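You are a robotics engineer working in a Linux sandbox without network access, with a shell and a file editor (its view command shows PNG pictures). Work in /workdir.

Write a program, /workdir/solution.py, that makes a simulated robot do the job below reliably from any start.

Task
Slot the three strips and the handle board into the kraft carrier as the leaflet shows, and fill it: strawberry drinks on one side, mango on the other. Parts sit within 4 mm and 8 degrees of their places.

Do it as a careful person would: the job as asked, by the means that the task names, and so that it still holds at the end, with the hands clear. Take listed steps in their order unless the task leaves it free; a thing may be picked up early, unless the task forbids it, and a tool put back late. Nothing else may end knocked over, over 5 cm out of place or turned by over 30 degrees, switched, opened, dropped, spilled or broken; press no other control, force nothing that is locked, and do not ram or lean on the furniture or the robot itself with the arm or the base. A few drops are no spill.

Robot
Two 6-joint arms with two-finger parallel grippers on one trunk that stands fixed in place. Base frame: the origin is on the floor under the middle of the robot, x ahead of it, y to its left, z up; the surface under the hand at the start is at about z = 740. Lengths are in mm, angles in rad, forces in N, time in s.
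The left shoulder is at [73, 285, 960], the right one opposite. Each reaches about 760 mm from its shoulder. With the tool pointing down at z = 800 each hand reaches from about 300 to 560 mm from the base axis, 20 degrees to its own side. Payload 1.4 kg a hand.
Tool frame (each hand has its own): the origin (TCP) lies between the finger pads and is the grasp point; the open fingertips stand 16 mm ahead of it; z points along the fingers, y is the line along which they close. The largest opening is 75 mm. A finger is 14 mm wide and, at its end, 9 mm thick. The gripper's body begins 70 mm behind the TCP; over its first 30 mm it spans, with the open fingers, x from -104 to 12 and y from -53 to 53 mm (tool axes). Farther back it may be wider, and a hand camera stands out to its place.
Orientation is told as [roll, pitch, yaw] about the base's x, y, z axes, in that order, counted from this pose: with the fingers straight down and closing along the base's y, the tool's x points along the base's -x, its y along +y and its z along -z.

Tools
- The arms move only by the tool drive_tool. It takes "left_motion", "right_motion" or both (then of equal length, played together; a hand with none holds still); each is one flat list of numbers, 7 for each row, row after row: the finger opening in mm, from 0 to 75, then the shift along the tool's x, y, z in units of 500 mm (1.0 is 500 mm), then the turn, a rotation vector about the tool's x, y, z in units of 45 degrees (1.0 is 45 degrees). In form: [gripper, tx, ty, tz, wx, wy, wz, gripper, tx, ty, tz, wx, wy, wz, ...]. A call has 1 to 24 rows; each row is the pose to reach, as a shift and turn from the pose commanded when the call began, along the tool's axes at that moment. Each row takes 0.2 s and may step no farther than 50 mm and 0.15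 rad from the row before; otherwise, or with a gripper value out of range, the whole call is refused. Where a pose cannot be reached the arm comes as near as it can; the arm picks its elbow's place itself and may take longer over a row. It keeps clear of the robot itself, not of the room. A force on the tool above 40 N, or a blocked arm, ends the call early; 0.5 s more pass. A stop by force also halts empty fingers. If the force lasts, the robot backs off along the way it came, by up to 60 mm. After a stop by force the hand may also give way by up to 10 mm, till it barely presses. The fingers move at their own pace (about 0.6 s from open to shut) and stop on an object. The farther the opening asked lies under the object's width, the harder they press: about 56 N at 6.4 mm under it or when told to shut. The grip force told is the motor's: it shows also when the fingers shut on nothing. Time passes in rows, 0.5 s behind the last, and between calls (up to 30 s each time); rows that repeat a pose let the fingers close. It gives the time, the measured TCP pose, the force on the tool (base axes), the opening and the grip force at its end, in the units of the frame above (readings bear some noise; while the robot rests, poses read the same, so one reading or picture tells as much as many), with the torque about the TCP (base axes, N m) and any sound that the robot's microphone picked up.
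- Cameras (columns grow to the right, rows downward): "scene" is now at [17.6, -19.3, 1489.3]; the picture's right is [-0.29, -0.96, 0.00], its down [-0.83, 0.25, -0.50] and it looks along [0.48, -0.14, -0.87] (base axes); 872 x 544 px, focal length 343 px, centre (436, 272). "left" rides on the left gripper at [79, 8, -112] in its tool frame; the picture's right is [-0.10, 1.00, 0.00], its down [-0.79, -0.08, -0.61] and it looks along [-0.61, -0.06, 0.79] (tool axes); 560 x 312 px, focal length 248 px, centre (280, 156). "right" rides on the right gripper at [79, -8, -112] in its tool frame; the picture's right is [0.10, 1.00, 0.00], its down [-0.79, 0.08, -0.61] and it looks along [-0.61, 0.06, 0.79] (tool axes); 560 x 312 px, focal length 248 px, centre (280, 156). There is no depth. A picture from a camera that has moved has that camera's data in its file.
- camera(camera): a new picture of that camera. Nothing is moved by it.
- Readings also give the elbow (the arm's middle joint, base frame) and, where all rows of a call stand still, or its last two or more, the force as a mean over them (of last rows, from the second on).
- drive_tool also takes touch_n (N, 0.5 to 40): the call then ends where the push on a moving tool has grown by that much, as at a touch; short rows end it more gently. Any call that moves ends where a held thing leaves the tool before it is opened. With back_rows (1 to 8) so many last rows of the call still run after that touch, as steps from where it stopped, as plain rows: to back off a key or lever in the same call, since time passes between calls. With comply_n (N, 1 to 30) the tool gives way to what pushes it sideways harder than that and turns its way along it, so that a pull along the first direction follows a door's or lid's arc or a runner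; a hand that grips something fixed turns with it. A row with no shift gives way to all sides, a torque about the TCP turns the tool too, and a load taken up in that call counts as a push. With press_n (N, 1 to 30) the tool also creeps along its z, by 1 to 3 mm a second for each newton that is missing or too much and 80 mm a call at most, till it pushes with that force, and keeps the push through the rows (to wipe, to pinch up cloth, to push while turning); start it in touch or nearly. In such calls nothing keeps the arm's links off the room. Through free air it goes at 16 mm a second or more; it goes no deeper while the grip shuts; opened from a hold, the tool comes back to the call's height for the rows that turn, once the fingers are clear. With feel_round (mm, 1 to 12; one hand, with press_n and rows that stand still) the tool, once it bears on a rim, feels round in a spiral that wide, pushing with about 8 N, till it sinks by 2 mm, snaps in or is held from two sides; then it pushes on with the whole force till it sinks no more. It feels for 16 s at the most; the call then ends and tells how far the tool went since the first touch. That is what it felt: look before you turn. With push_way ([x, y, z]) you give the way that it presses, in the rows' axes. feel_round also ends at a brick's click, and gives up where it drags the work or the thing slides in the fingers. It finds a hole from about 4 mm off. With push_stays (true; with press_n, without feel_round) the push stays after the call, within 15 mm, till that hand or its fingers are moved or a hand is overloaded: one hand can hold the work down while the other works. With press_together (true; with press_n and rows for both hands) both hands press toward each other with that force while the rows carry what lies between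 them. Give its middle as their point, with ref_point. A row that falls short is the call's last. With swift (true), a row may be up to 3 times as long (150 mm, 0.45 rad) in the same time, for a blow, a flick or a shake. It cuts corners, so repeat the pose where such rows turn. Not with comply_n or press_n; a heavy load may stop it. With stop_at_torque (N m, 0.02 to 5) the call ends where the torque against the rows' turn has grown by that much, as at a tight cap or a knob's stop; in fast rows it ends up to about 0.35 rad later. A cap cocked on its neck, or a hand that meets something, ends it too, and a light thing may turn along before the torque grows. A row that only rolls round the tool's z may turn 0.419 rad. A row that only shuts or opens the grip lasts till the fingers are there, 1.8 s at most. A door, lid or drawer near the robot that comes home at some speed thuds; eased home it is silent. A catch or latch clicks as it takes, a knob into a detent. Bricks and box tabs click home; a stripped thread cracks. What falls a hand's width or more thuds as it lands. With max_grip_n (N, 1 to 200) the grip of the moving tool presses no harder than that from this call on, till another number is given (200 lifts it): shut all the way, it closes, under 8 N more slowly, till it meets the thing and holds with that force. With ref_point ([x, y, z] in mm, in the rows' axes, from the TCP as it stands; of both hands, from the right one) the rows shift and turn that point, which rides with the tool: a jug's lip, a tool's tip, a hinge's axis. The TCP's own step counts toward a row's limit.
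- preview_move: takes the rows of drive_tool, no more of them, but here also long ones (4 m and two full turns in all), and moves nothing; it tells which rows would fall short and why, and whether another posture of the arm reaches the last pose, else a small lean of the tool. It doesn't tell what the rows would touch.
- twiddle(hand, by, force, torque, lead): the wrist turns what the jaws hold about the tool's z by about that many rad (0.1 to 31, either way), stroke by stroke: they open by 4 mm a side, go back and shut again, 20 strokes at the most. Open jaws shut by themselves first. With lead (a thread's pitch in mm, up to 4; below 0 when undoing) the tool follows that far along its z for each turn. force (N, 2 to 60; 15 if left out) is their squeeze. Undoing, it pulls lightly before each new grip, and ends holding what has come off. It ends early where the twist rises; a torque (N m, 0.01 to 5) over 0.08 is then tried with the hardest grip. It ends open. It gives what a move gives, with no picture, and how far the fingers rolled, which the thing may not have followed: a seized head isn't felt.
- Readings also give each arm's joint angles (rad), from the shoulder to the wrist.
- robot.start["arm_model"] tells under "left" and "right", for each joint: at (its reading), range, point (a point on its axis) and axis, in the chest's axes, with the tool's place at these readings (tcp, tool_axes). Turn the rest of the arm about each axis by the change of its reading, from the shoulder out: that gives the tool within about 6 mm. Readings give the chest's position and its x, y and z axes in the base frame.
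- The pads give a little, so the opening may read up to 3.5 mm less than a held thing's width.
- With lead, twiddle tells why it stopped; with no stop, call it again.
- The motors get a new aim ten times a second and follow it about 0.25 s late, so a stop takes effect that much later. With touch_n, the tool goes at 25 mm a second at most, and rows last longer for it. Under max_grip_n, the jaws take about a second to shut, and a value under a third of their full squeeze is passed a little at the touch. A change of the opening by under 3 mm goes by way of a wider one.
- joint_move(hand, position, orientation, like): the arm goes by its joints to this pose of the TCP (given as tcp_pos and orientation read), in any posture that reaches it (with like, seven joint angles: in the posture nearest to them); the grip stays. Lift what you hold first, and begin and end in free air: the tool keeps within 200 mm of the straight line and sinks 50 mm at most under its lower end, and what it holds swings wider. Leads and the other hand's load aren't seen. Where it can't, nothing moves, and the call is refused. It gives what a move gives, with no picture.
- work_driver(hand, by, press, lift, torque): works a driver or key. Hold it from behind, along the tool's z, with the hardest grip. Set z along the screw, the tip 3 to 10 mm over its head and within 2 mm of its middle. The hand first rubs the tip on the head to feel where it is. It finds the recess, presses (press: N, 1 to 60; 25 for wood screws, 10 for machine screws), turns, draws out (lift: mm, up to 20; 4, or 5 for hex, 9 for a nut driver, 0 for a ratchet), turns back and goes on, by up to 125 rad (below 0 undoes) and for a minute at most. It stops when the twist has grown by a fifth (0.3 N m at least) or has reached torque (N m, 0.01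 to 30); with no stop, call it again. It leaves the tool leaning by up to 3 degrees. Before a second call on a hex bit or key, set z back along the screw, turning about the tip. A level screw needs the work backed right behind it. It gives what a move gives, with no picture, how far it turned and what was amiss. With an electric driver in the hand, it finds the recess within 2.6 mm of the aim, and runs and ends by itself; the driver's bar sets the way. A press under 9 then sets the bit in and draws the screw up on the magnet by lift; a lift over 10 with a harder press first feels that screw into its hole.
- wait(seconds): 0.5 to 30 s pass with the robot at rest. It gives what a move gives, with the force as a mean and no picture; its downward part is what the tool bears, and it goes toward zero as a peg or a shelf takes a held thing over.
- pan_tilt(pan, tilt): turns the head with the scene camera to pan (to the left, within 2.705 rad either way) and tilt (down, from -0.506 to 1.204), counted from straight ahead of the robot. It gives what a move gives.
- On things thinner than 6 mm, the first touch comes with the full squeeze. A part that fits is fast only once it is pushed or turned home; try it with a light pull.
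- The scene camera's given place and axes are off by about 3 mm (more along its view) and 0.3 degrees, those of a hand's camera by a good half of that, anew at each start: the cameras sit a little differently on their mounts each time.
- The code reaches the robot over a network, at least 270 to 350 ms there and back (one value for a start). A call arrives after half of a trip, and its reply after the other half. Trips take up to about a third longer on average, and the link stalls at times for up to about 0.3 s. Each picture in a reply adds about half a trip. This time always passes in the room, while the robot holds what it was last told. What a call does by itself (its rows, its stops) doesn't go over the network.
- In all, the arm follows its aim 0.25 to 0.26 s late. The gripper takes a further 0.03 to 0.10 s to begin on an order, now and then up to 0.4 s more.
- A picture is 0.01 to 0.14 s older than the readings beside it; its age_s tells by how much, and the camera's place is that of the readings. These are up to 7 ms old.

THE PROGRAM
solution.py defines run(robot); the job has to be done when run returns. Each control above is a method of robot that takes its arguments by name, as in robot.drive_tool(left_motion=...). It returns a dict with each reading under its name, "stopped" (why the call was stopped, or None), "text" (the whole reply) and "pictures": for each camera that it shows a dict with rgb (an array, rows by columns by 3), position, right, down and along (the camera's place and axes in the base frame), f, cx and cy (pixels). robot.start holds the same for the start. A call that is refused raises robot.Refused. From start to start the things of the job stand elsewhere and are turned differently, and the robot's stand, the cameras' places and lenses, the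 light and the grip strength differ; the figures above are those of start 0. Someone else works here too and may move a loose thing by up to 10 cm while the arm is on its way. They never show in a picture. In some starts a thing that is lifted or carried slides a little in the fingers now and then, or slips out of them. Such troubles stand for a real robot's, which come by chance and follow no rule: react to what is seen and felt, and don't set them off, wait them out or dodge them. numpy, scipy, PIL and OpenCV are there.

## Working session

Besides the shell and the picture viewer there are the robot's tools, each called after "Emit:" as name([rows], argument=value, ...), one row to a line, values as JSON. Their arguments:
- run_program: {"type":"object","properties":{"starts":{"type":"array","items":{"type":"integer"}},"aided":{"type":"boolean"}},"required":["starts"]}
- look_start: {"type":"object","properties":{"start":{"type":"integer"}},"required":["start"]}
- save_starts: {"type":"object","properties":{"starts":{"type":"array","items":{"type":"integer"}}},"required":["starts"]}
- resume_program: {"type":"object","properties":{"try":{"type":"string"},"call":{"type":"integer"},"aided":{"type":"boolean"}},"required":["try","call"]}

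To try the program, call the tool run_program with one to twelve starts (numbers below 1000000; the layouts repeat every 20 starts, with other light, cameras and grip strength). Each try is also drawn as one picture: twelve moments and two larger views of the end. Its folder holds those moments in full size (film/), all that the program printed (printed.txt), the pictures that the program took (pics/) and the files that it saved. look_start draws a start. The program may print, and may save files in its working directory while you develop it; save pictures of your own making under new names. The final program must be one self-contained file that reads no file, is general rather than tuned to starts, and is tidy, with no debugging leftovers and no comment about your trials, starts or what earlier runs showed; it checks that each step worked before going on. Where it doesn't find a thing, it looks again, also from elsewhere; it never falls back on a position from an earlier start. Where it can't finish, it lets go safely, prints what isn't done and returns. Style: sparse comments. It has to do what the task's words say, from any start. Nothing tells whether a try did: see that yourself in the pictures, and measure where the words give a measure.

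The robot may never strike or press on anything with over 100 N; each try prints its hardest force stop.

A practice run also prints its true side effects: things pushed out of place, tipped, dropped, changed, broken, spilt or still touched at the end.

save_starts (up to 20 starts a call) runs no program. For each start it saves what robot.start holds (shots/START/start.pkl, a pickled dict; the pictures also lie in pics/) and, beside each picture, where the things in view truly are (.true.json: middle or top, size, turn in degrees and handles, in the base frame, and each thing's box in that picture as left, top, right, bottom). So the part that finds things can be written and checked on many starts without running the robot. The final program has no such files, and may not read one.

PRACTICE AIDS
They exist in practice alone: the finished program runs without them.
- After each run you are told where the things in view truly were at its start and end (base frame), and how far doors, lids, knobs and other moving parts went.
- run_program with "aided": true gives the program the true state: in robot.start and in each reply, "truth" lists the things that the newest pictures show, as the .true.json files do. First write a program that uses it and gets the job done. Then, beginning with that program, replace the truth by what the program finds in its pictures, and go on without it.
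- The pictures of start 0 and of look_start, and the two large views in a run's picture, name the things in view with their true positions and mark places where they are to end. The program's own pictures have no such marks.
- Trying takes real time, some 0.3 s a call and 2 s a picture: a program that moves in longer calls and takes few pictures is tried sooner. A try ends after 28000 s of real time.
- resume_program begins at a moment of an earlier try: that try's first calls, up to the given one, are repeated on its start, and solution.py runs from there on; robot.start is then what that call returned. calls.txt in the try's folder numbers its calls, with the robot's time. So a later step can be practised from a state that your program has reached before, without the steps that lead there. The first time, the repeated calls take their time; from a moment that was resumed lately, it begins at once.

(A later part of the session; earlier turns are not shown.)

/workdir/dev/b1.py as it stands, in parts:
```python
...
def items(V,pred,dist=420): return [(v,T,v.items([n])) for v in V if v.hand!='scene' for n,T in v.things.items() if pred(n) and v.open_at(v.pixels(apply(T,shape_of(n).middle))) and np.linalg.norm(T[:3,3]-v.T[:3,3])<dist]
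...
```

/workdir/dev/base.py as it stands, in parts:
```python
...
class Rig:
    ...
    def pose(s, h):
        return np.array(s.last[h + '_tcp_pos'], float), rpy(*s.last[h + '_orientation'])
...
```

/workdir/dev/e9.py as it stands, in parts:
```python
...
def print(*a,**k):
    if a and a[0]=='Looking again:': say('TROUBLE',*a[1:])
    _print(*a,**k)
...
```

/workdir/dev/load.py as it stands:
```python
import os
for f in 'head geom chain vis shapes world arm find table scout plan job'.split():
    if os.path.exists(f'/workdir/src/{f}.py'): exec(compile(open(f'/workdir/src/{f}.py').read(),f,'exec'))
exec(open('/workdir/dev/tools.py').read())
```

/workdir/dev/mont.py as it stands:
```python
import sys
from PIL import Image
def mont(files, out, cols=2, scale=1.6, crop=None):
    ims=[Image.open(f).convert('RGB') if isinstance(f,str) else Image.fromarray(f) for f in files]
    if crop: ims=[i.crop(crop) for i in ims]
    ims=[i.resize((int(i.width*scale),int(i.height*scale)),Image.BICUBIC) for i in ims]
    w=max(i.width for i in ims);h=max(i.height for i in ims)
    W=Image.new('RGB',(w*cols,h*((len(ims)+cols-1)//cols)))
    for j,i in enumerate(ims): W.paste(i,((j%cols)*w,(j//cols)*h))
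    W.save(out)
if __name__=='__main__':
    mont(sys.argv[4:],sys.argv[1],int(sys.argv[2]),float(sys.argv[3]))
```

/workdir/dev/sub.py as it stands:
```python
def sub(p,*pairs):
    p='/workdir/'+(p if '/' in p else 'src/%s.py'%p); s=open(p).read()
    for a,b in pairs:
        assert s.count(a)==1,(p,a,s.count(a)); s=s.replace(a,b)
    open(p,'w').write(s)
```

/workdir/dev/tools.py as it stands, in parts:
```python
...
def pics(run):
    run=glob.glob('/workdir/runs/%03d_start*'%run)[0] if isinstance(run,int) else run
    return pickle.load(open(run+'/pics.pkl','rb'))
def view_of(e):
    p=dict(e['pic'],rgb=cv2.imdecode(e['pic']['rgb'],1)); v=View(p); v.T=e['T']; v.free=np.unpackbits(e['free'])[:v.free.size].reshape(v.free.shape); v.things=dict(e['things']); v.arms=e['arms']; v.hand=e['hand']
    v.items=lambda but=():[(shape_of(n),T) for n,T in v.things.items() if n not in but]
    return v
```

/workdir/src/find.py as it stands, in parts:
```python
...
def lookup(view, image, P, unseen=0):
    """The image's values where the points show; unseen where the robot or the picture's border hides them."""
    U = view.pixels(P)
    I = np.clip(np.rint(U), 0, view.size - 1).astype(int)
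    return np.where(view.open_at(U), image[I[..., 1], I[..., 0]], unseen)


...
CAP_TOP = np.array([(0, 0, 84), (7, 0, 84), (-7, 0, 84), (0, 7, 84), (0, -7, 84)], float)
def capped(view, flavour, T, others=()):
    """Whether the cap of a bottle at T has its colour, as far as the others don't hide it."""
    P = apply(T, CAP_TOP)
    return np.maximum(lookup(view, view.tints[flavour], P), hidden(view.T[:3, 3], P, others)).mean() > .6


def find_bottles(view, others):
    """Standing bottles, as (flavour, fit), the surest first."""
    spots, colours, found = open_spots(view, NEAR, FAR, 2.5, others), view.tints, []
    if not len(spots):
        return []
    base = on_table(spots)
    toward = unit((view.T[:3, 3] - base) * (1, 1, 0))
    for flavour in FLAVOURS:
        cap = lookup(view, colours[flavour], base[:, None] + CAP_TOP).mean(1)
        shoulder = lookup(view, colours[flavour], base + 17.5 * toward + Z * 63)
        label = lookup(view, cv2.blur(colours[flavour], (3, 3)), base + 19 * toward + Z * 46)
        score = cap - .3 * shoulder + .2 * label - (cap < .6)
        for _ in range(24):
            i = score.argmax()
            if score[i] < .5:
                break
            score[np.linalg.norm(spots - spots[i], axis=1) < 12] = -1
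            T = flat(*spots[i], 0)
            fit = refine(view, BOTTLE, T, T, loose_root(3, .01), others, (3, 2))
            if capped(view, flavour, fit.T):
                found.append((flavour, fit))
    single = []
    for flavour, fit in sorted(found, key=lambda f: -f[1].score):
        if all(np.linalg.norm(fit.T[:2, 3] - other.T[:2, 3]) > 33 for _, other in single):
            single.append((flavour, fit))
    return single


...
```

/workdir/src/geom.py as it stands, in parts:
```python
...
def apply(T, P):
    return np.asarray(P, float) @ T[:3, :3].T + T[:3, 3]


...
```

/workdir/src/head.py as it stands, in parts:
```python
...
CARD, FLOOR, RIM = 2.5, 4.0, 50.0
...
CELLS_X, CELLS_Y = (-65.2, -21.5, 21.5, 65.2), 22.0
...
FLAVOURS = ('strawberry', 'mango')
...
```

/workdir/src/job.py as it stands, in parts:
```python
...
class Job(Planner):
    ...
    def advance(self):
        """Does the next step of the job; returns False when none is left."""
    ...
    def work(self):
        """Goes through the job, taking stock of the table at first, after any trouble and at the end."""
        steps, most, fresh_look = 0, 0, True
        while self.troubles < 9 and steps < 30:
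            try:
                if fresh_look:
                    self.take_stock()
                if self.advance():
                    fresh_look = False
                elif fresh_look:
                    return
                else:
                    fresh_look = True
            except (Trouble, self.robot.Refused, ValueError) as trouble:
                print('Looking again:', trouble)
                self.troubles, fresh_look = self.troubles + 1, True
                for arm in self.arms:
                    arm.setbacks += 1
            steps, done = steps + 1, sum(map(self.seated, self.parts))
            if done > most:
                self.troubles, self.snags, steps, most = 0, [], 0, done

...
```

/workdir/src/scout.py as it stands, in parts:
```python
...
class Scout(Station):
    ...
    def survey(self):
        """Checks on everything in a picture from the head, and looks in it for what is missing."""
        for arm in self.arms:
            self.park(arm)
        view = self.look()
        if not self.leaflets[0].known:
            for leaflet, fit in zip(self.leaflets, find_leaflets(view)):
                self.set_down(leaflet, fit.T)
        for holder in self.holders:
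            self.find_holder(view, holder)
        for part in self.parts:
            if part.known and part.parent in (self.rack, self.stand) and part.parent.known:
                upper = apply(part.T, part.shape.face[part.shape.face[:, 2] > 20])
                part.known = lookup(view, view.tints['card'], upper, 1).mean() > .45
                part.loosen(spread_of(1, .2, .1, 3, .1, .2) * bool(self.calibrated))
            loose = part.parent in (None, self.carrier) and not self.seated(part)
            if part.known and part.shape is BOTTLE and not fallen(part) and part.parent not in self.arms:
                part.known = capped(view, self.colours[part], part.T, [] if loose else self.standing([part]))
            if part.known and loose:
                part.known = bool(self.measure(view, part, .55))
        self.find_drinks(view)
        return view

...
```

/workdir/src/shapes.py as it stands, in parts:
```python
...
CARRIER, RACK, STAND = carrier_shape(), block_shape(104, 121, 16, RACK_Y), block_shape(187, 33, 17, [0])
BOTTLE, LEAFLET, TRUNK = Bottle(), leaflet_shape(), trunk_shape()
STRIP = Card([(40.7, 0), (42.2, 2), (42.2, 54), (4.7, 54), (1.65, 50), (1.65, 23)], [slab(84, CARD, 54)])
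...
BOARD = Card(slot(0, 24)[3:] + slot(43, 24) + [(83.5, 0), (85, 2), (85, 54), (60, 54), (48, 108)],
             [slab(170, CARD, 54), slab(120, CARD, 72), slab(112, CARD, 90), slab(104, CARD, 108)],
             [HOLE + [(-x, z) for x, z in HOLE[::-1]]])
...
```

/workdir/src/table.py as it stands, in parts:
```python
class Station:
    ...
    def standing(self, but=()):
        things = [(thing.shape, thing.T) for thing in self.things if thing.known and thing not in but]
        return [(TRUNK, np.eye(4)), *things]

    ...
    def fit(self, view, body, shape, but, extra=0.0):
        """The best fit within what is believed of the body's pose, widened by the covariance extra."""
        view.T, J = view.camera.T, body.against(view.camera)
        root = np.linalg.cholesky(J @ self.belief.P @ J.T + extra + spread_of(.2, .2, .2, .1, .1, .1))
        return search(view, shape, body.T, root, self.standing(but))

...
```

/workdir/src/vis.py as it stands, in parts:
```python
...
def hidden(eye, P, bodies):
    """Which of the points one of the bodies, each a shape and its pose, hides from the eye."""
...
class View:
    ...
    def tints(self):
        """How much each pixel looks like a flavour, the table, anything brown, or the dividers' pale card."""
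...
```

```bash
cd /workdir; cat dev/tools.py | head -40; cat > tmp/d4.py <<'E'
exec(open('/workdir/dev/load.py').read())
SH=dict(carrier=CARRIER,rack=RACK,stand=STAND,board=BOARD)
shape=lambda n: SH.get(n) or (STRIP if n.startswith('strip') else LEAFLET if n.startswith('leaf') else BOTTLE)
pos,neg=[],[]
for d in sorted(glob.glob('/workdir/runs/03[5789]*')):
    if not os.path.exists(d+'/pics.pkl'): continue
    raw=pickle.load(open(d+'/pics.pkl','rb'))
    for i,e in enumerate(raw):
        if e['hand']!='scene' or not e['truth']: continue
        th=dict(e['things'])
        if 'carrier' not in th or np.linalg.norm(th['board'][:2,3]-th['carrier'][:2,3])>10 if 'board' in th else True: continue
        e['pic']['rgb']=cv2.imdecode(e['pic']['rgb'],1); v=view_of(e); v.T=e['T']; out=[]
        for x in CELLS_X:
            for y in (-22,22):
                T=th['carrier']@pose((x,y,FLOOR)); t=[t for t in e['truth'] if 'drink' in t['name'] and 'carrier' not in t['name'] and np.linalg.norm(np.array(t['centre'][:2])-T[:2,3])<12]
                others=[(shape(n),A) for n,A in th.items() if np.linalg.norm(A[:2,3]-T[:2,3])>12]
                P=apply(T,CAP_TOP); h=hidden(v.T[:3,3],P,others)
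                for fl in ([t[0]['name'].split()[0]] if t else FLAVOURS):
                    val=np.maximum(lookup(v,v.tints[fl],P),h).mean(); (pos if t else neg).append(val)
                    if t and val<.8: print(d[-11:],i,fl,x,y,lookup(v,v.tints[fl],P),h)
print(np.sort(pos)[:12],len(pos)); print(np.sort(neg)[-14:],len(neg))
E
python tmp/d4.py
```

```text
import sys,time,pickle,glob,json; sys.path.insert(0,'/workdir/dev')
from mont import mont
def rectify(view,T,xr,yr,sc=6,grid=10,gain=1.0):
    xs=np.arange(xr[0],xr[1],1/sc);ys=np.arange(yr[1],yr[0],-1/sc)
    P=np.stack([*np.meshgrid(xs,ys),np.zeros((len(ys),len(xs)))],-1)
    U=view.pixels(apply(T,P)).astype(np.float32)
    im=cv2.remap(view.rgb,U[...,0],U[...,1],cv2.INTER_CUBIC)
    im=np.clip(255*(im/255.)**(1/gain),0,255).astype(np.uint8)
    for x in np.arange(np.ceil(xr[0]/grid)*grid,xr[1],grid):
        cv2.putText(im,'%d'%x,(int((x-xr[0])*sc)-10,12),0,.4,(0,255,255))
        for y in np.arange(np.ceil(yr[0]/grid)*grid,yr[1],grid):
            cv2.drawMarker(im,(int(round((x-xr[0])*sc)),int(round((yr[1]-y)*sc))),(0,0,255),cv2.MARKER_CROSS,7)
            cv2.putText(im,'%d'%y,(2,int((yr[1]-y)*sc)+4),0,.4,(0,255,255))
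    return im
def overlay(view,items,sc=3,gain=1.0,mask=False):
    im=cv2.resize(view.rgb,None,fx=sc,fy=sc,interpolation=cv2.INTER_CUBIC)
    im=np.clip(255*(im/255.)**(1/gain),0,255).astype(np.uint8)
    if mask:
        m=cv2.resize(view.free,None,fx=sc,fy=sc,interpolation=cv2.INTER_NEAREST); im[cv2.morphologyEx(m,cv2.MORPH_GRADIENT,np.ones((2,2)))>0]=(255,0,0)
    for k,(shape,T) in enumerate(items):
        mid,half=view.marks(shape,T,[b for j,b in enumerate(items) if j!=k])
        for a,b in zip(view.pixels(apply(T,mid-half*.6)),view.pixels(apply(T,mid+half*.6))):
            cv2.line(im,tuple(np.int32(((a+.5)*sc-.5)*16)),tuple(np.int32(((b+.5)*sc-.5)*16)),(0,0,255) if shape is not CARRIER else (255,0,255),1,cv2.LINE_AA,4)
    return im
np.set_printoptions(suppress=True,precision=2,linewidth=170)
XZ=pose((0,0,0),turn(X*np.pi/2))
SH={'kraft drinks carrier':CARRIER,'cross strip':STRIP,'handle board':BOARD,'strawberry drink':BOTTLE,'mango drink':BOTTLE}
def truths(T):
    return [(SH[t['name']],flat(t['centre'][0],t['centre'][1],np.radians(t['yaw']),t['foot_top_z'][0])) for t in T if t['name'] in SH]
def shape_of(n):
    return CARRIER if n=='carrier' else RACK if n=='rack' else STAND if n=='stand' else BOARD if n=='board' else STRIP if n.startswith('strip') else LEAFLET if n.startswith('leaf') else BOTTLE
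def pics(run):
    run=glob.glob('/workdir/runs/%03d_start*'%run)[0] if isinstance(run,int) else run
    return pickle.load(open(run+'/pics.pkl','rb'))
def view_of(e):
    p=dict(e['pic'],rgb=cv2.imdecode(e['pic']['rgb'],1)); v=View(p); v.T=e['T']; v.free=np.unpackbits(e['free'])[:v.free.size].reshape(v.free.shape); v.things=dict(e['things']); v.arms=e['arms']; v.hand=e['hand']
    v.items=lambda but=():[(shape_of(n),T) for n,T in v.things.items() if n not in but]
    return vTraceback (most recent call last):
  File "/workdir/tmp/d4.py", line 12, in <module>
    e['pic']['rgb']=cv2.imdecode(e['pic']['rgb'],1); v=view_of(e); v.T=e['T']; out=[]
                                                       ~~~~~~~^^^
  File "<string>", line 36, in view_of
cv2.error: OpenCV(4.12.0) /io/opencv/modules/imgcodecs/src/loadsave.cpp:1268: error: (-215:Assertion failed) buf.checkVector(1, CV_8U) > 0 in function 'imdecode_'
```

```bash
cd /workdir; sed -i "s/e\['pic'\]\['rgb'\]=cv2.imdecode(e\['pic'\]\['rgb'\],1); //" tmp/d4.py; python tmp/d4.py; grep -n -A22 "ASIDE m3" runs/039_start42/trace.txt | cut -c1-110
```

```text
039_start42 110 mango 21.5 22 [1.   0.   0.91 0.34 0.  ] [False False False False  True]
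039_start42 123 mango 21.5 22 [0.98 0.   0.88 0.29 0.  ] [False False False False  True]
[0.63 0.65 0.82 0.88 0.92 0.94 0.95 0.97 0.98 1.   1.   1.  ] 111
[0.2  0.2  0.2  0.2  0.2  0.43 0.96 1.   1.   1.   1.   1.   1.   1.  ] 130
1035:==== ASIDE m3 right
1036- travel left [235. 410. 985.] yaw 23 tilt 6 miss 1.5
1037- travel right [ 235. -410.  985.] yaw -23 tilt 6 miss 1.3
1038- look 110 scene call 370
1039-     carrier ok 0.69/326 [0.58 -0.31 -0.65 | 0.0 -0.0 -0.0]
1040-     rack ok 0.73/39 [0.52 -0.57 -0.19 | -0.0 -0.0 0.3]
1041-     stand ok 0.84/36 [0.86 -0.14 0.04 | 0.0 0.0 0.2]
1042- travel right [344.4  -0.3 879.2] yaw 2 tilt 14 miss 2.4
1043- look 111 right call 373
1044-     locate ok 0.51/373 [-0.02 -0.38 0.01 | 0.1 -0.0 -0.1]
1045-     strip0 none 0.49/11 
1046-     strip1 none 0.59/7 
1047-     strip2 none 0.00/0 
1048-     board none 0.56/42 
1049-     carrier FAIL 0.50/302 
1050-     rack none 0.63/56 
1051-     m3 ok 0.76/73 0.78/74 [-0.05 -0.07 0.17 | -0.1 -0.1 -0.0]
1052-  slide right [344.5  -0.3 837.1] err [-0.3 -0.9 -0.6] 0.2° F [0.3, -0.4, -0.7] w 23.1
1053-  slide right [344.5  -0.3 827.1] err [ 0.3 -1.2  2.7] 0.2° F [-0.3, 0.4, 4.6] w 23.1
1054-  slide right [344.8  -1.4 829.8] err [0.  0.  0.2] 0.0° F [-0.4, -0.6, 2.4] w 23.1
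1055-  jaws right 41.8 -> 42.2
1056-  slide right [344.9  -1.5 900. ] err [ 1.  -0.4 -0.2] 0.1° F [1.4, 0.6, -0.5] w 42.2
1057-CHECKPOINT 378 cpu 224
```

```bash
cd /workdir; python - <<'E'
exec(open('dev/sub.py').read())
sub('find',
('''    """Whether the cap of a bottle at T has its colour, as far as the others don't hide it."""''',
 '''    """How much of the cap of a bottle at T has its colour, or is hidden by the others."""'''),
("hidden(view.T[:3, 3], P, others)).mean() > .6","hidden(view.T[:3, 3], P, others)).mean()"),
("if capped(view, flavour, fit.T):","if capped(view, flavour, fit.T) > .6:"))
sub('scout',
("""                part.known = capped(view, self.colours[part], part.T, [] if loose else self.standing([part]))
""","""                seen = capped(view, self.colours[part], part.T, [] if loose else self.standing([part]))
                part.known = bool(seen > (.6 if loose else .45))
"""),
("part.known = lookup(view, view.tints['card'], upper, 1).mean() > .45","part.known = bool(lookup(view, view.tints['card'], upper, 1).mean() > .45)"))
sub('job',
("""                if self.advance():
                    fresh_look = False
""","""                known = [part for part in self.parts if part.known]
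                if self.advance():
                    fresh_look = not all(part.known for part in known)
"""))
E
dev/mk
```

```text
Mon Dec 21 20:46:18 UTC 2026
```

Emit:
run_program(starts=[47,48,49,50,51,52], aided=true)

```text
start 47: the program ran to its end; ended at 722 s after 362 calls; force stops 0; side effects: none; picture: runs/040_start47/film.png
truly, at the start (base frame, mm): kraft drinks carrier middle [320.0, -19.0, 765.0], turned -91.0 degrees; cross strip middle [270.0, 135.0, 771.0], turned -90.0 degrees; cross strip middle [315.0, 135.0, 771.0], turned -90.0 degrees; cross strip middle [360.0, 135.0, 771.0], turned -90.0 degrees; handle board middle [437.0, 80.0, 798.0], turned -90.0 degrees; strawberry drink middle [223.0, -109.0, 782.0], turned -74.0 degrees; strawberry drink middle [316.0, -300.0, 782.0], turned -25.0 degrees; strawberry drink middle [245.0, -193.0, 782.0], turned 112.0 degrees; strawberry drink middle [384.0, -352.0, 782.0], turned -175.0 degrees; mango drink middle [417.0, -78.0, 782.0], turned -116.0 degrees; mango drink middle [469.0, -308.0, 782.0], turned -31.0 degrees; mango drink middle [325.0, -214.0, 782.0], turned -76.0 degrees; mango drink middle [387.0, -215.0, 782.0], turned -177.0 degrees; leaflet middle [565.0, -37.0, 873.0], turned -93.0 degrees; narrow hub middle [415.0, -450.0, 793.0], turned -90.0 degrees; double-sided tape roll middle [295.0, -425.0, 752.0], turned -90.0 degrees
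truly, at the end (base frame, mm): kraft drinks carrier middle [319.0, -19.0, 765.0], turned -90.0 degrees; cross strip middle [320.0, 24.0, 771.0], turned 0.0 degrees; cross strip middle [320.0, -19.0, 771.0], turned 0.0 degrees; cross strip middle [320.0, -63.0, 771.0], turned 0.0 degrees; handle board middle [319.0, -20.0, 798.0], turned -90.0 degrees; strawberry drink middle [297.0, -40.0, 786.0], turned 134.0 degrees; strawberry drink middle [299.0, 47.0, 786.0], turned 109.0 degrees; strawberry drink middle [297.0, 1.0, 786.0], turned -121.0 degrees; strawberry drink middle [299.0, -85.0, 786.0], turned -125.0 degrees; mango drink middle [342.0, 1.0, 786.0], turned -146.0 degrees; mango drink middle [342.0, -84.0, 786.0], turned -8.0 degrees; mango drink middle [340.0, 45.0, 786.0], turned -47.0 degrees; mango drink middle [341.0, -42.0, 786.0], turned 169.0 degrees; double-sided tape roll middle [295.0, -425.0, 752.0], turned -90.0 degrees; narrow hub middle [415.0, -450.0, 793.0], turned -90.0 degrees; tape dispenser middle [324.0, -590.0, 785.0], turned -90.0 degrees
The carrier is built and filled.
seated 12 cpu 172

start 48: the program ran to its end; ended at 876 s after 419 calls; force stops 0; side effects: none; picture: runs/040_start48/film.png
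truly, at the start (base frame, mm): kraft drinks carrier middle [442.0, 12.0, 765.0], turned -104.0 degrees; cross strip middle [370.0, 185.0, 771.0], turned -90.0 degrees; cross strip middle [415.0, 185.0, 771.0], turned -90.0 degrees; cross strip middle [460.0, 185.0, 771.0], turned -90.0 degrees; handle board middle [537.0, 130.0, 798.0], turned -90.0 degrees; strawberry drink middle [356.0, -133.0, 782.0], turned -98.0 degrees; strawberry drink middle [511.0, -127.0, 782.0], turned -108.0 degrees; strawberry drink middle [395.0, -269.0, 782.0], turned -12.0 degrees; strawberry drink middle [434.0, -139.0, 782.0], turned 119.0 degrees; mango drink middle [544.0, -60.0, 782.0], turned 92.0 degrees; mango drink middle [358.0, -193.0, 782.0], turned 28.0 degrees; mango drink middle [422.0, -204.0, 782.0], turned 168.0 degrees; mango drink middle [468.0, -280.0, 782.0], turned 174.0 degrees; double-sided tape roll middle [395.0, -375.0, 752.0], turned -90.0 degrees; narrow hub middle [515.0, -400.0, 793.0], turned -90.0 degrees; leaflet middle [681.0, -26.0, 873.0], turned -90.0 degrees
truly, at the end (base frame, mm): kraft drinks carrier middle [439.0, 13.0, 765.0], turned -104.0 degrees; cross strip middle [451.0, 56.0, 771.0], turned -14.0 degrees; cross strip middle [440.0, 14.0, 771.0], turned -15.0 degrees; cross strip middle [429.0, -29.0, 771.0], turned -14.0 degrees; handle board middle [440.0, 13.0, 798.0], turned -104.0 degrees; strawberry drink middle [437.0, 82.0, 786.0], turned -99.0 degrees; strawberry drink middle [401.0, -44.0, 786.0], turned -98.0 degrees; strawberry drink middle [426.0, 41.0, 786.0], turned 39.0 degrees; strawberry drink middle [415.0, -4.0, 786.0], turned 143.0 degrees; mango drink middle [477.0, 70.0, 786.0], turned 90.0 degrees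; mango drink middle [446.0, -54.0, 786.0], turned -27.0 degrees; mango drink middle [465.0, 31.0, 786.0], turned -142.0 degrees; mango drink middle [455.0, -14.0, 786.0], turned 155.0 degrees; double-sided tape roll middle [395.0, -375.0, 752.0], turned -90.0 degrees; tape dispenser middle [424.0, -540.0, 785.0], turned -90.0 degrees; narrow hub middle [515.0, -400.0, 793.0], turned -90.0 degrees
The carrier is built and filled.
seated 12 cpu 237

start 49: the program ran to its end; ended at 852 s after 408 calls; force stops 0; side effects: none; picture: runs/040_start49/film.png
truly, at the start (base frame, mm): kraft drinks carrier middle [374.0, 8.0, 765.0], turned -90.0 degrees; cross strip middle [320.0, 185.0, 771.0], turned -90.0 degrees; cross strip middle [365.0, 185.0, 771.0], turned -90.0 degrees; cross strip middle [410.0, 185.0, 771.0], turned -90.0 degrees; handle board middle [487.0, 130.0, 798.0], turned -90.0 degrees; strawberry drink middle [283.0, -96.0, 782.0], turned 142.0 degrees; strawberry drink middle [444.0, -205.0, 782.0], turned -109.0 degrees; strawberry drink middle [306.0, -225.0, 782.0], turned -21.0 degrees; strawberry drink middle [458.0, -310.0, 782.0], turned -77.0 degrees; mango drink middle [290.0, 23.0, 782.0], turned -102.0 degrees; mango drink middle [414.0, -139.0, 782.0], turned -56.0 degrees; mango drink middle [377.0, -252.0, 782.0], turned -8.0 degrees; mango drink middle [597.0, -237.0, 782.0], turned 59.0 degrees; double-sided tape roll middle [345.0, -375.0, 752.0], turned -90.0 degrees; leaflet middle [618.0, 46.0, 873.0], turned -93.0 degrees; narrow hub middle [465.0, -400.0, 793.0], turned -90.0 degrees
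truly, at the end (base frame, mm): kraft drinks carrier middle [375.0, 11.0, 765.0], turned -90.0 degrees; cross strip middle [376.0, 55.0, 771.0], turned 0.0 degrees; cross strip middle [375.0, 11.0, 771.0], turned 0.0 degrees; cross strip middle [375.0, -32.0, 771.0], turned 0.0 degrees; handle board middle [375.0, 11.0, 798.0], turned -91.0 degrees; strawberry drink middle [353.0, 77.0, 786.0], turned 160.0 degrees; strawberry drink middle [353.0, -12.0, 786.0], turned -122.0 degrees; strawberry drink middle [354.0, -55.0, 786.0], turned 2.0 degrees; strawberry drink middle [353.0, 31.0, 786.0], turned 80.0 degrees; mango drink middle [396.0, -55.0, 786.0], turned -89.0 degrees; mango drink middle [397.0, -10.0, 786.0], turned -79.0 degrees; mango drink middle [396.0, 33.0, 786.0], turned -16.0 degrees; mango drink middle [397.0, 77.0, 786.0], turned 98.0 degrees; double-sided tape roll middle [345.0, -375.0, 752.0], turned -90.0 degrees; tape dispenser middle [374.0, -540.0, 785.0], turned -90.0 degrees; narrow hub middle [465.0, -400.0, 793.0], turned -90.0 degrees
The carrier is built and filled.
seated 12 cpu 226

start 50: the program ran to its end; ended at 726 s after 337 calls; force stops 0; side effects: none; picture: runs/040_start50/film.png
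truly, at the start (base frame, mm): kraft drinks carrier middle [314.0, -85.0, 765.0], turned -72.0 degrees; cross strip middle [270.0, 85.0, 771.0], turned -90.0 degrees; cross strip middle [315.0, 85.0, 771.0], turned -90.0 degrees; cross strip middle [360.0, 85.0, 771.0], turned -90.0 degrees; handle board middle [437.0, 30.0, 798.0], turned -90.0 degrees; strawberry drink middle [246.0, -234.0, 782.0], turned 36.0 degrees; strawberry drink middle [342.0, -258.0, 782.0], turned -139.0 degrees; strawberry drink middle [304.0, -354.0, 782.0], turned -122.0 degrees; strawberry drink middle [516.0, -368.0, 782.0], turned 173.0 degrees; mango drink middle [234.0, -348.0, 782.0], turned -122.0 degrees; mango drink middle [430.0, -127.0, 782.0], turned -166.0 degrees; mango drink middle [428.0, -203.0, 782.0], turned -135.0 degrees; mango drink middle [415.0, -324.0, 782.0], turned 7.0 degrees; narrow hub middle [415.0, -500.0, 793.0], turned -90.0 degrees; double-sided tape roll middle [295.0, -475.0, 752.0], turned -90.0 degrees; leaflet middle [571.0, -100.0, 873.0], turned -90.0 degrees
truly, at the end (base frame, mm): kraft drinks carrier middle [319.0, -84.0, 765.0], turned -72.0 degrees; cross strip middle [305.0, -42.0, 771.0], turned 18.0 degrees; cross strip middle [319.0, -83.0, 771.0], turned 18.0 degrees; cross strip middle [332.0, -125.0, 771.0], turned -162.0 degrees; handle board middle [319.0, -84.0, 798.0], turned -72.0 degrees; strawberry drink middle [318.0, -152.0, 786.0], turned 102.0 degrees; strawberry drink middle [304.0, -111.0, 786.0], turned -114.0 degrees; strawberry drink middle [277.0, -30.0, 786.0], turned 33.0 degrees; strawberry drink middle [291.0, -69.0, 786.0], turned -121.0 degrees; mango drink middle [332.0, -56.0, 786.0], turned -58.0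 degrees; mango drink middle [319.0, -13.0, 786.0], turned -152.0 degrees; mango drink middle [359.0, -139.0, 786.0], turned -155.0 degrees; mango drink middle [346.0, -97.0, 786.0], turned 30.0 degrees; double-sided tape roll middle [295.0, -475.0, 752.0], turned -90.0 degrees; narrow hub middle [415.0, -500.0, 793.0], turned -90.0 degrees; tape dispenser middle [324.0, -640.0, 785.0], turned -90.0 degrees
truly, parts that move: light switch rocker turns from -7 (shut) to 7 (open) degrees: 7 at the start, 7 to 7 on the way, 7 at the end
The carrier is built and filled.
seated 12 cpu 182

start 51: the program ran to its end; ended at 762 s after 371 calls; force stops 0; side effects: none; picture: runs/040_start51/film.png
truly, at the start (base frame, mm): kraft drinks carrier middle [402.0, -19.0, 765.0], turned -89.0 degrees; cross strip middle [370.0, 185.0, 771.0], turned -90.0 degrees; cross strip middle [415.0, 185.0, 771.0], turned -90.0 degrees; cross strip middle [460.0, 185.0, 771.0], turned -90.0 degrees; handle board middle [537.0, 130.0, 798.0], turned -90.0 degrees; strawberry drink middle [495.0, 70.0, 782.0], turned 166.0 degrees; strawberry drink middle [376.0, -197.0, 782.0], turned -56.0 degrees; strawberry drink middle [310.0, -90.0, 782.0], turned 25.0 degrees; strawberry drink middle [442.0, -157.0, 782.0], turned -8.0 degrees; mango drink middle [599.0, -274.0, 782.0], turned 131.0 degrees; mango drink middle [513.0, -123.0, 782.0], turned 28.0 degrees; mango drink middle [450.0, -265.0, 782.0], turned 5.0 degrees; mango drink middle [381.0, -273.0, 782.0], turned 27.0 degrees; double-sided tape roll middle [395.0, -375.0, 752.0], turned -90.0 degrees; narrow hub middle [515.0, -400.0, 793.0], turned -90.0 degrees; tape dispenser middle [424.0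, -540.0, 785.0], turned -90.0 degrees
truly, at the end (base frame, mm): kraft drinks carrier middle [404.0, -20.0, 765.0], turned -88.0 degrees; cross strip middle [403.0, 23.0, 771.0], turned 2.0 degrees; cross strip middle [405.0, -20.0, 771.0], turned 1.0 degrees; cross strip middle [406.0, -64.0, 771.0], turned 1.0 degrees; handle board middle [405.0, -20.0, 798.0], turned -89.0 degrees; strawberry drink middle [382.0, 45.0, 786.0], turned 151.0 degrees; strawberry drink middle [385.0, -85.0, 786.0], turned -34.0 degrees; strawberry drink middle [383.0, 1.0, 786.0], turned 84.0 degrees; strawberry drink middle [385.0, -41.0, 786.0], turned -14.0 degrees; mango drink middle [426.0, 45.0, 786.0], turned 152.0 degrees; mango drink middle [427.0, 3.0, 786.0], turned 6.0 degrees; mango drink middle [428.0, -41.0, 786.0], turned 4.0 degrees; mango drink middle [429.0, -84.0, 786.0], turned 1.0 degrees; double-sided tape roll middle [395.0, -375.0, 752.0], turned -90.0 degrees; tape dispenser middle [424.0, -540.0, 785.0], turned -90.0 degrees; narrow hub middle [515.0, -400.0, 793.0], turned -90.0 degrees
truly, parts that move: light switch rocker turns from -7 (shut) to 7 (open) degrees: 7 at the start, 7 to 7 on the way, 7 at the end
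The carrier is built and filled.
seated 12 cpu 204

start 52: the program ran to its end; ended at 889 s after 409 calls; force stops 0; side effects: none; picture: runs/040_start52/film.png
truly, at the start (base frame, mm): kraft drinks carrier middle [261.0, -89.0, 765.0], turned -90.0 degrees; cross strip middle [270.0, 85.0, 771.0], turned -90.0 degrees; cross strip middle [315.0, 85.0, 771.0], turned -90.0 degrees; cross strip middle [360.0, 85.0, 771.0], turned -90.0 degrees; handle board middle [437.0, 30.0, 798.0], turned -90.0 degrees; strawberry drink middle [255.0, -256.0, 782.0], turned 36.0 degrees; strawberry drink middle [371.0, -151.0, 782.0], turned 165.0 degrees; strawberry drink middle [247.0, -355.0, 782.0], turned -93.0 degrees; strawberry drink middle [434.0, -162.0, 782.0], turned -80.0 degrees; mango drink middle [408.0, -233.0, 782.0], turned -121.0 degrees; mango drink middle [560.0, -304.0, 782.0], turned -102.0 degrees; mango drink middle [322.0, -217.0, 782.0], turned 171.0 degrees; mango drink middle [345.0, -311.0, 782.0], turned -147.0 degrees; double-sided tape roll middle [295.0, -475.0, 752.0], turned -90.0 degrees; narrow hub middle [415.0, -500.0, 793.0], turned -90.0 degrees; leaflet middle [579.0, -39.0, 873.0], turned -90.0 degrees
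truly, at the end (base frame, mm): kraft drinks carrier middle [262.0, -90.0, 765.0], turned -89.0 degrees; cross strip middle [261.0, -46.0, 771.0], turned 1.0 degrees; cross strip middle [261.0, -89.0, 771.0], turned 1.0 degrees; cross strip middle [262.0, -133.0, 771.0], turned 1.0 degrees; handle board middle [261.0, -89.0, 798.0], turned -90.0 degrees; strawberry drink middle [240.0, -111.0, 786.0], turned -154.0 degrees; strawberry drink middle [241.0, -154.0, 786.0], turned 180.0 degrees; strawberry drink middle [239.0, -69.0, 786.0], turned 144.0 degrees; strawberry drink middle [239.0, -25.0, 786.0], turned 30.0 degrees; mango drink middle [285.0, -68.0, 786.0], turned -131.0 degrees; mango drink middle [283.0, -153.0, 786.0], turned -22.0 degrees; mango drink middle [282.0, -24.0, 786.0], turned -161.0 degrees; mango drink middle [284.0, -110.0, 786.0], turned -139.0 degrees; double-sided tape roll middle [295.0, -475.0, 752.0], turned -90.0 degrees; narrow hub middle [415.0, -500.0, 793.0], turned -90.0 degrees; tape dispenser middle [324.0, -640.0, 785.0], turned -90.0 degrees
truly, parts that move: door lever turns from 0 (shut) to 40 (open) degrees: -0 at the start, -0 to -0 on the way, -0 at the end
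The carrier is built and filled.
seated 12 cpu 220
```

```bash
cd /workdir; grep -c ASIDE runs/040*/trace.txt; grep -h -E "ASIDE|HANDOVER" runs/040*/trace.txt
```

```text
runs/040_start47/trace.txt:0
runs/040_start48/trace.txt:1
runs/040_start49/trace.txt:0
runs/040_start50/trace.txt:0
runs/040_start51/trace.txt:0
runs/040_start52/trace.txt:2
==== ASIDE m2 right
==== ASIDE s2 right
==== ASIDE s1 right
```

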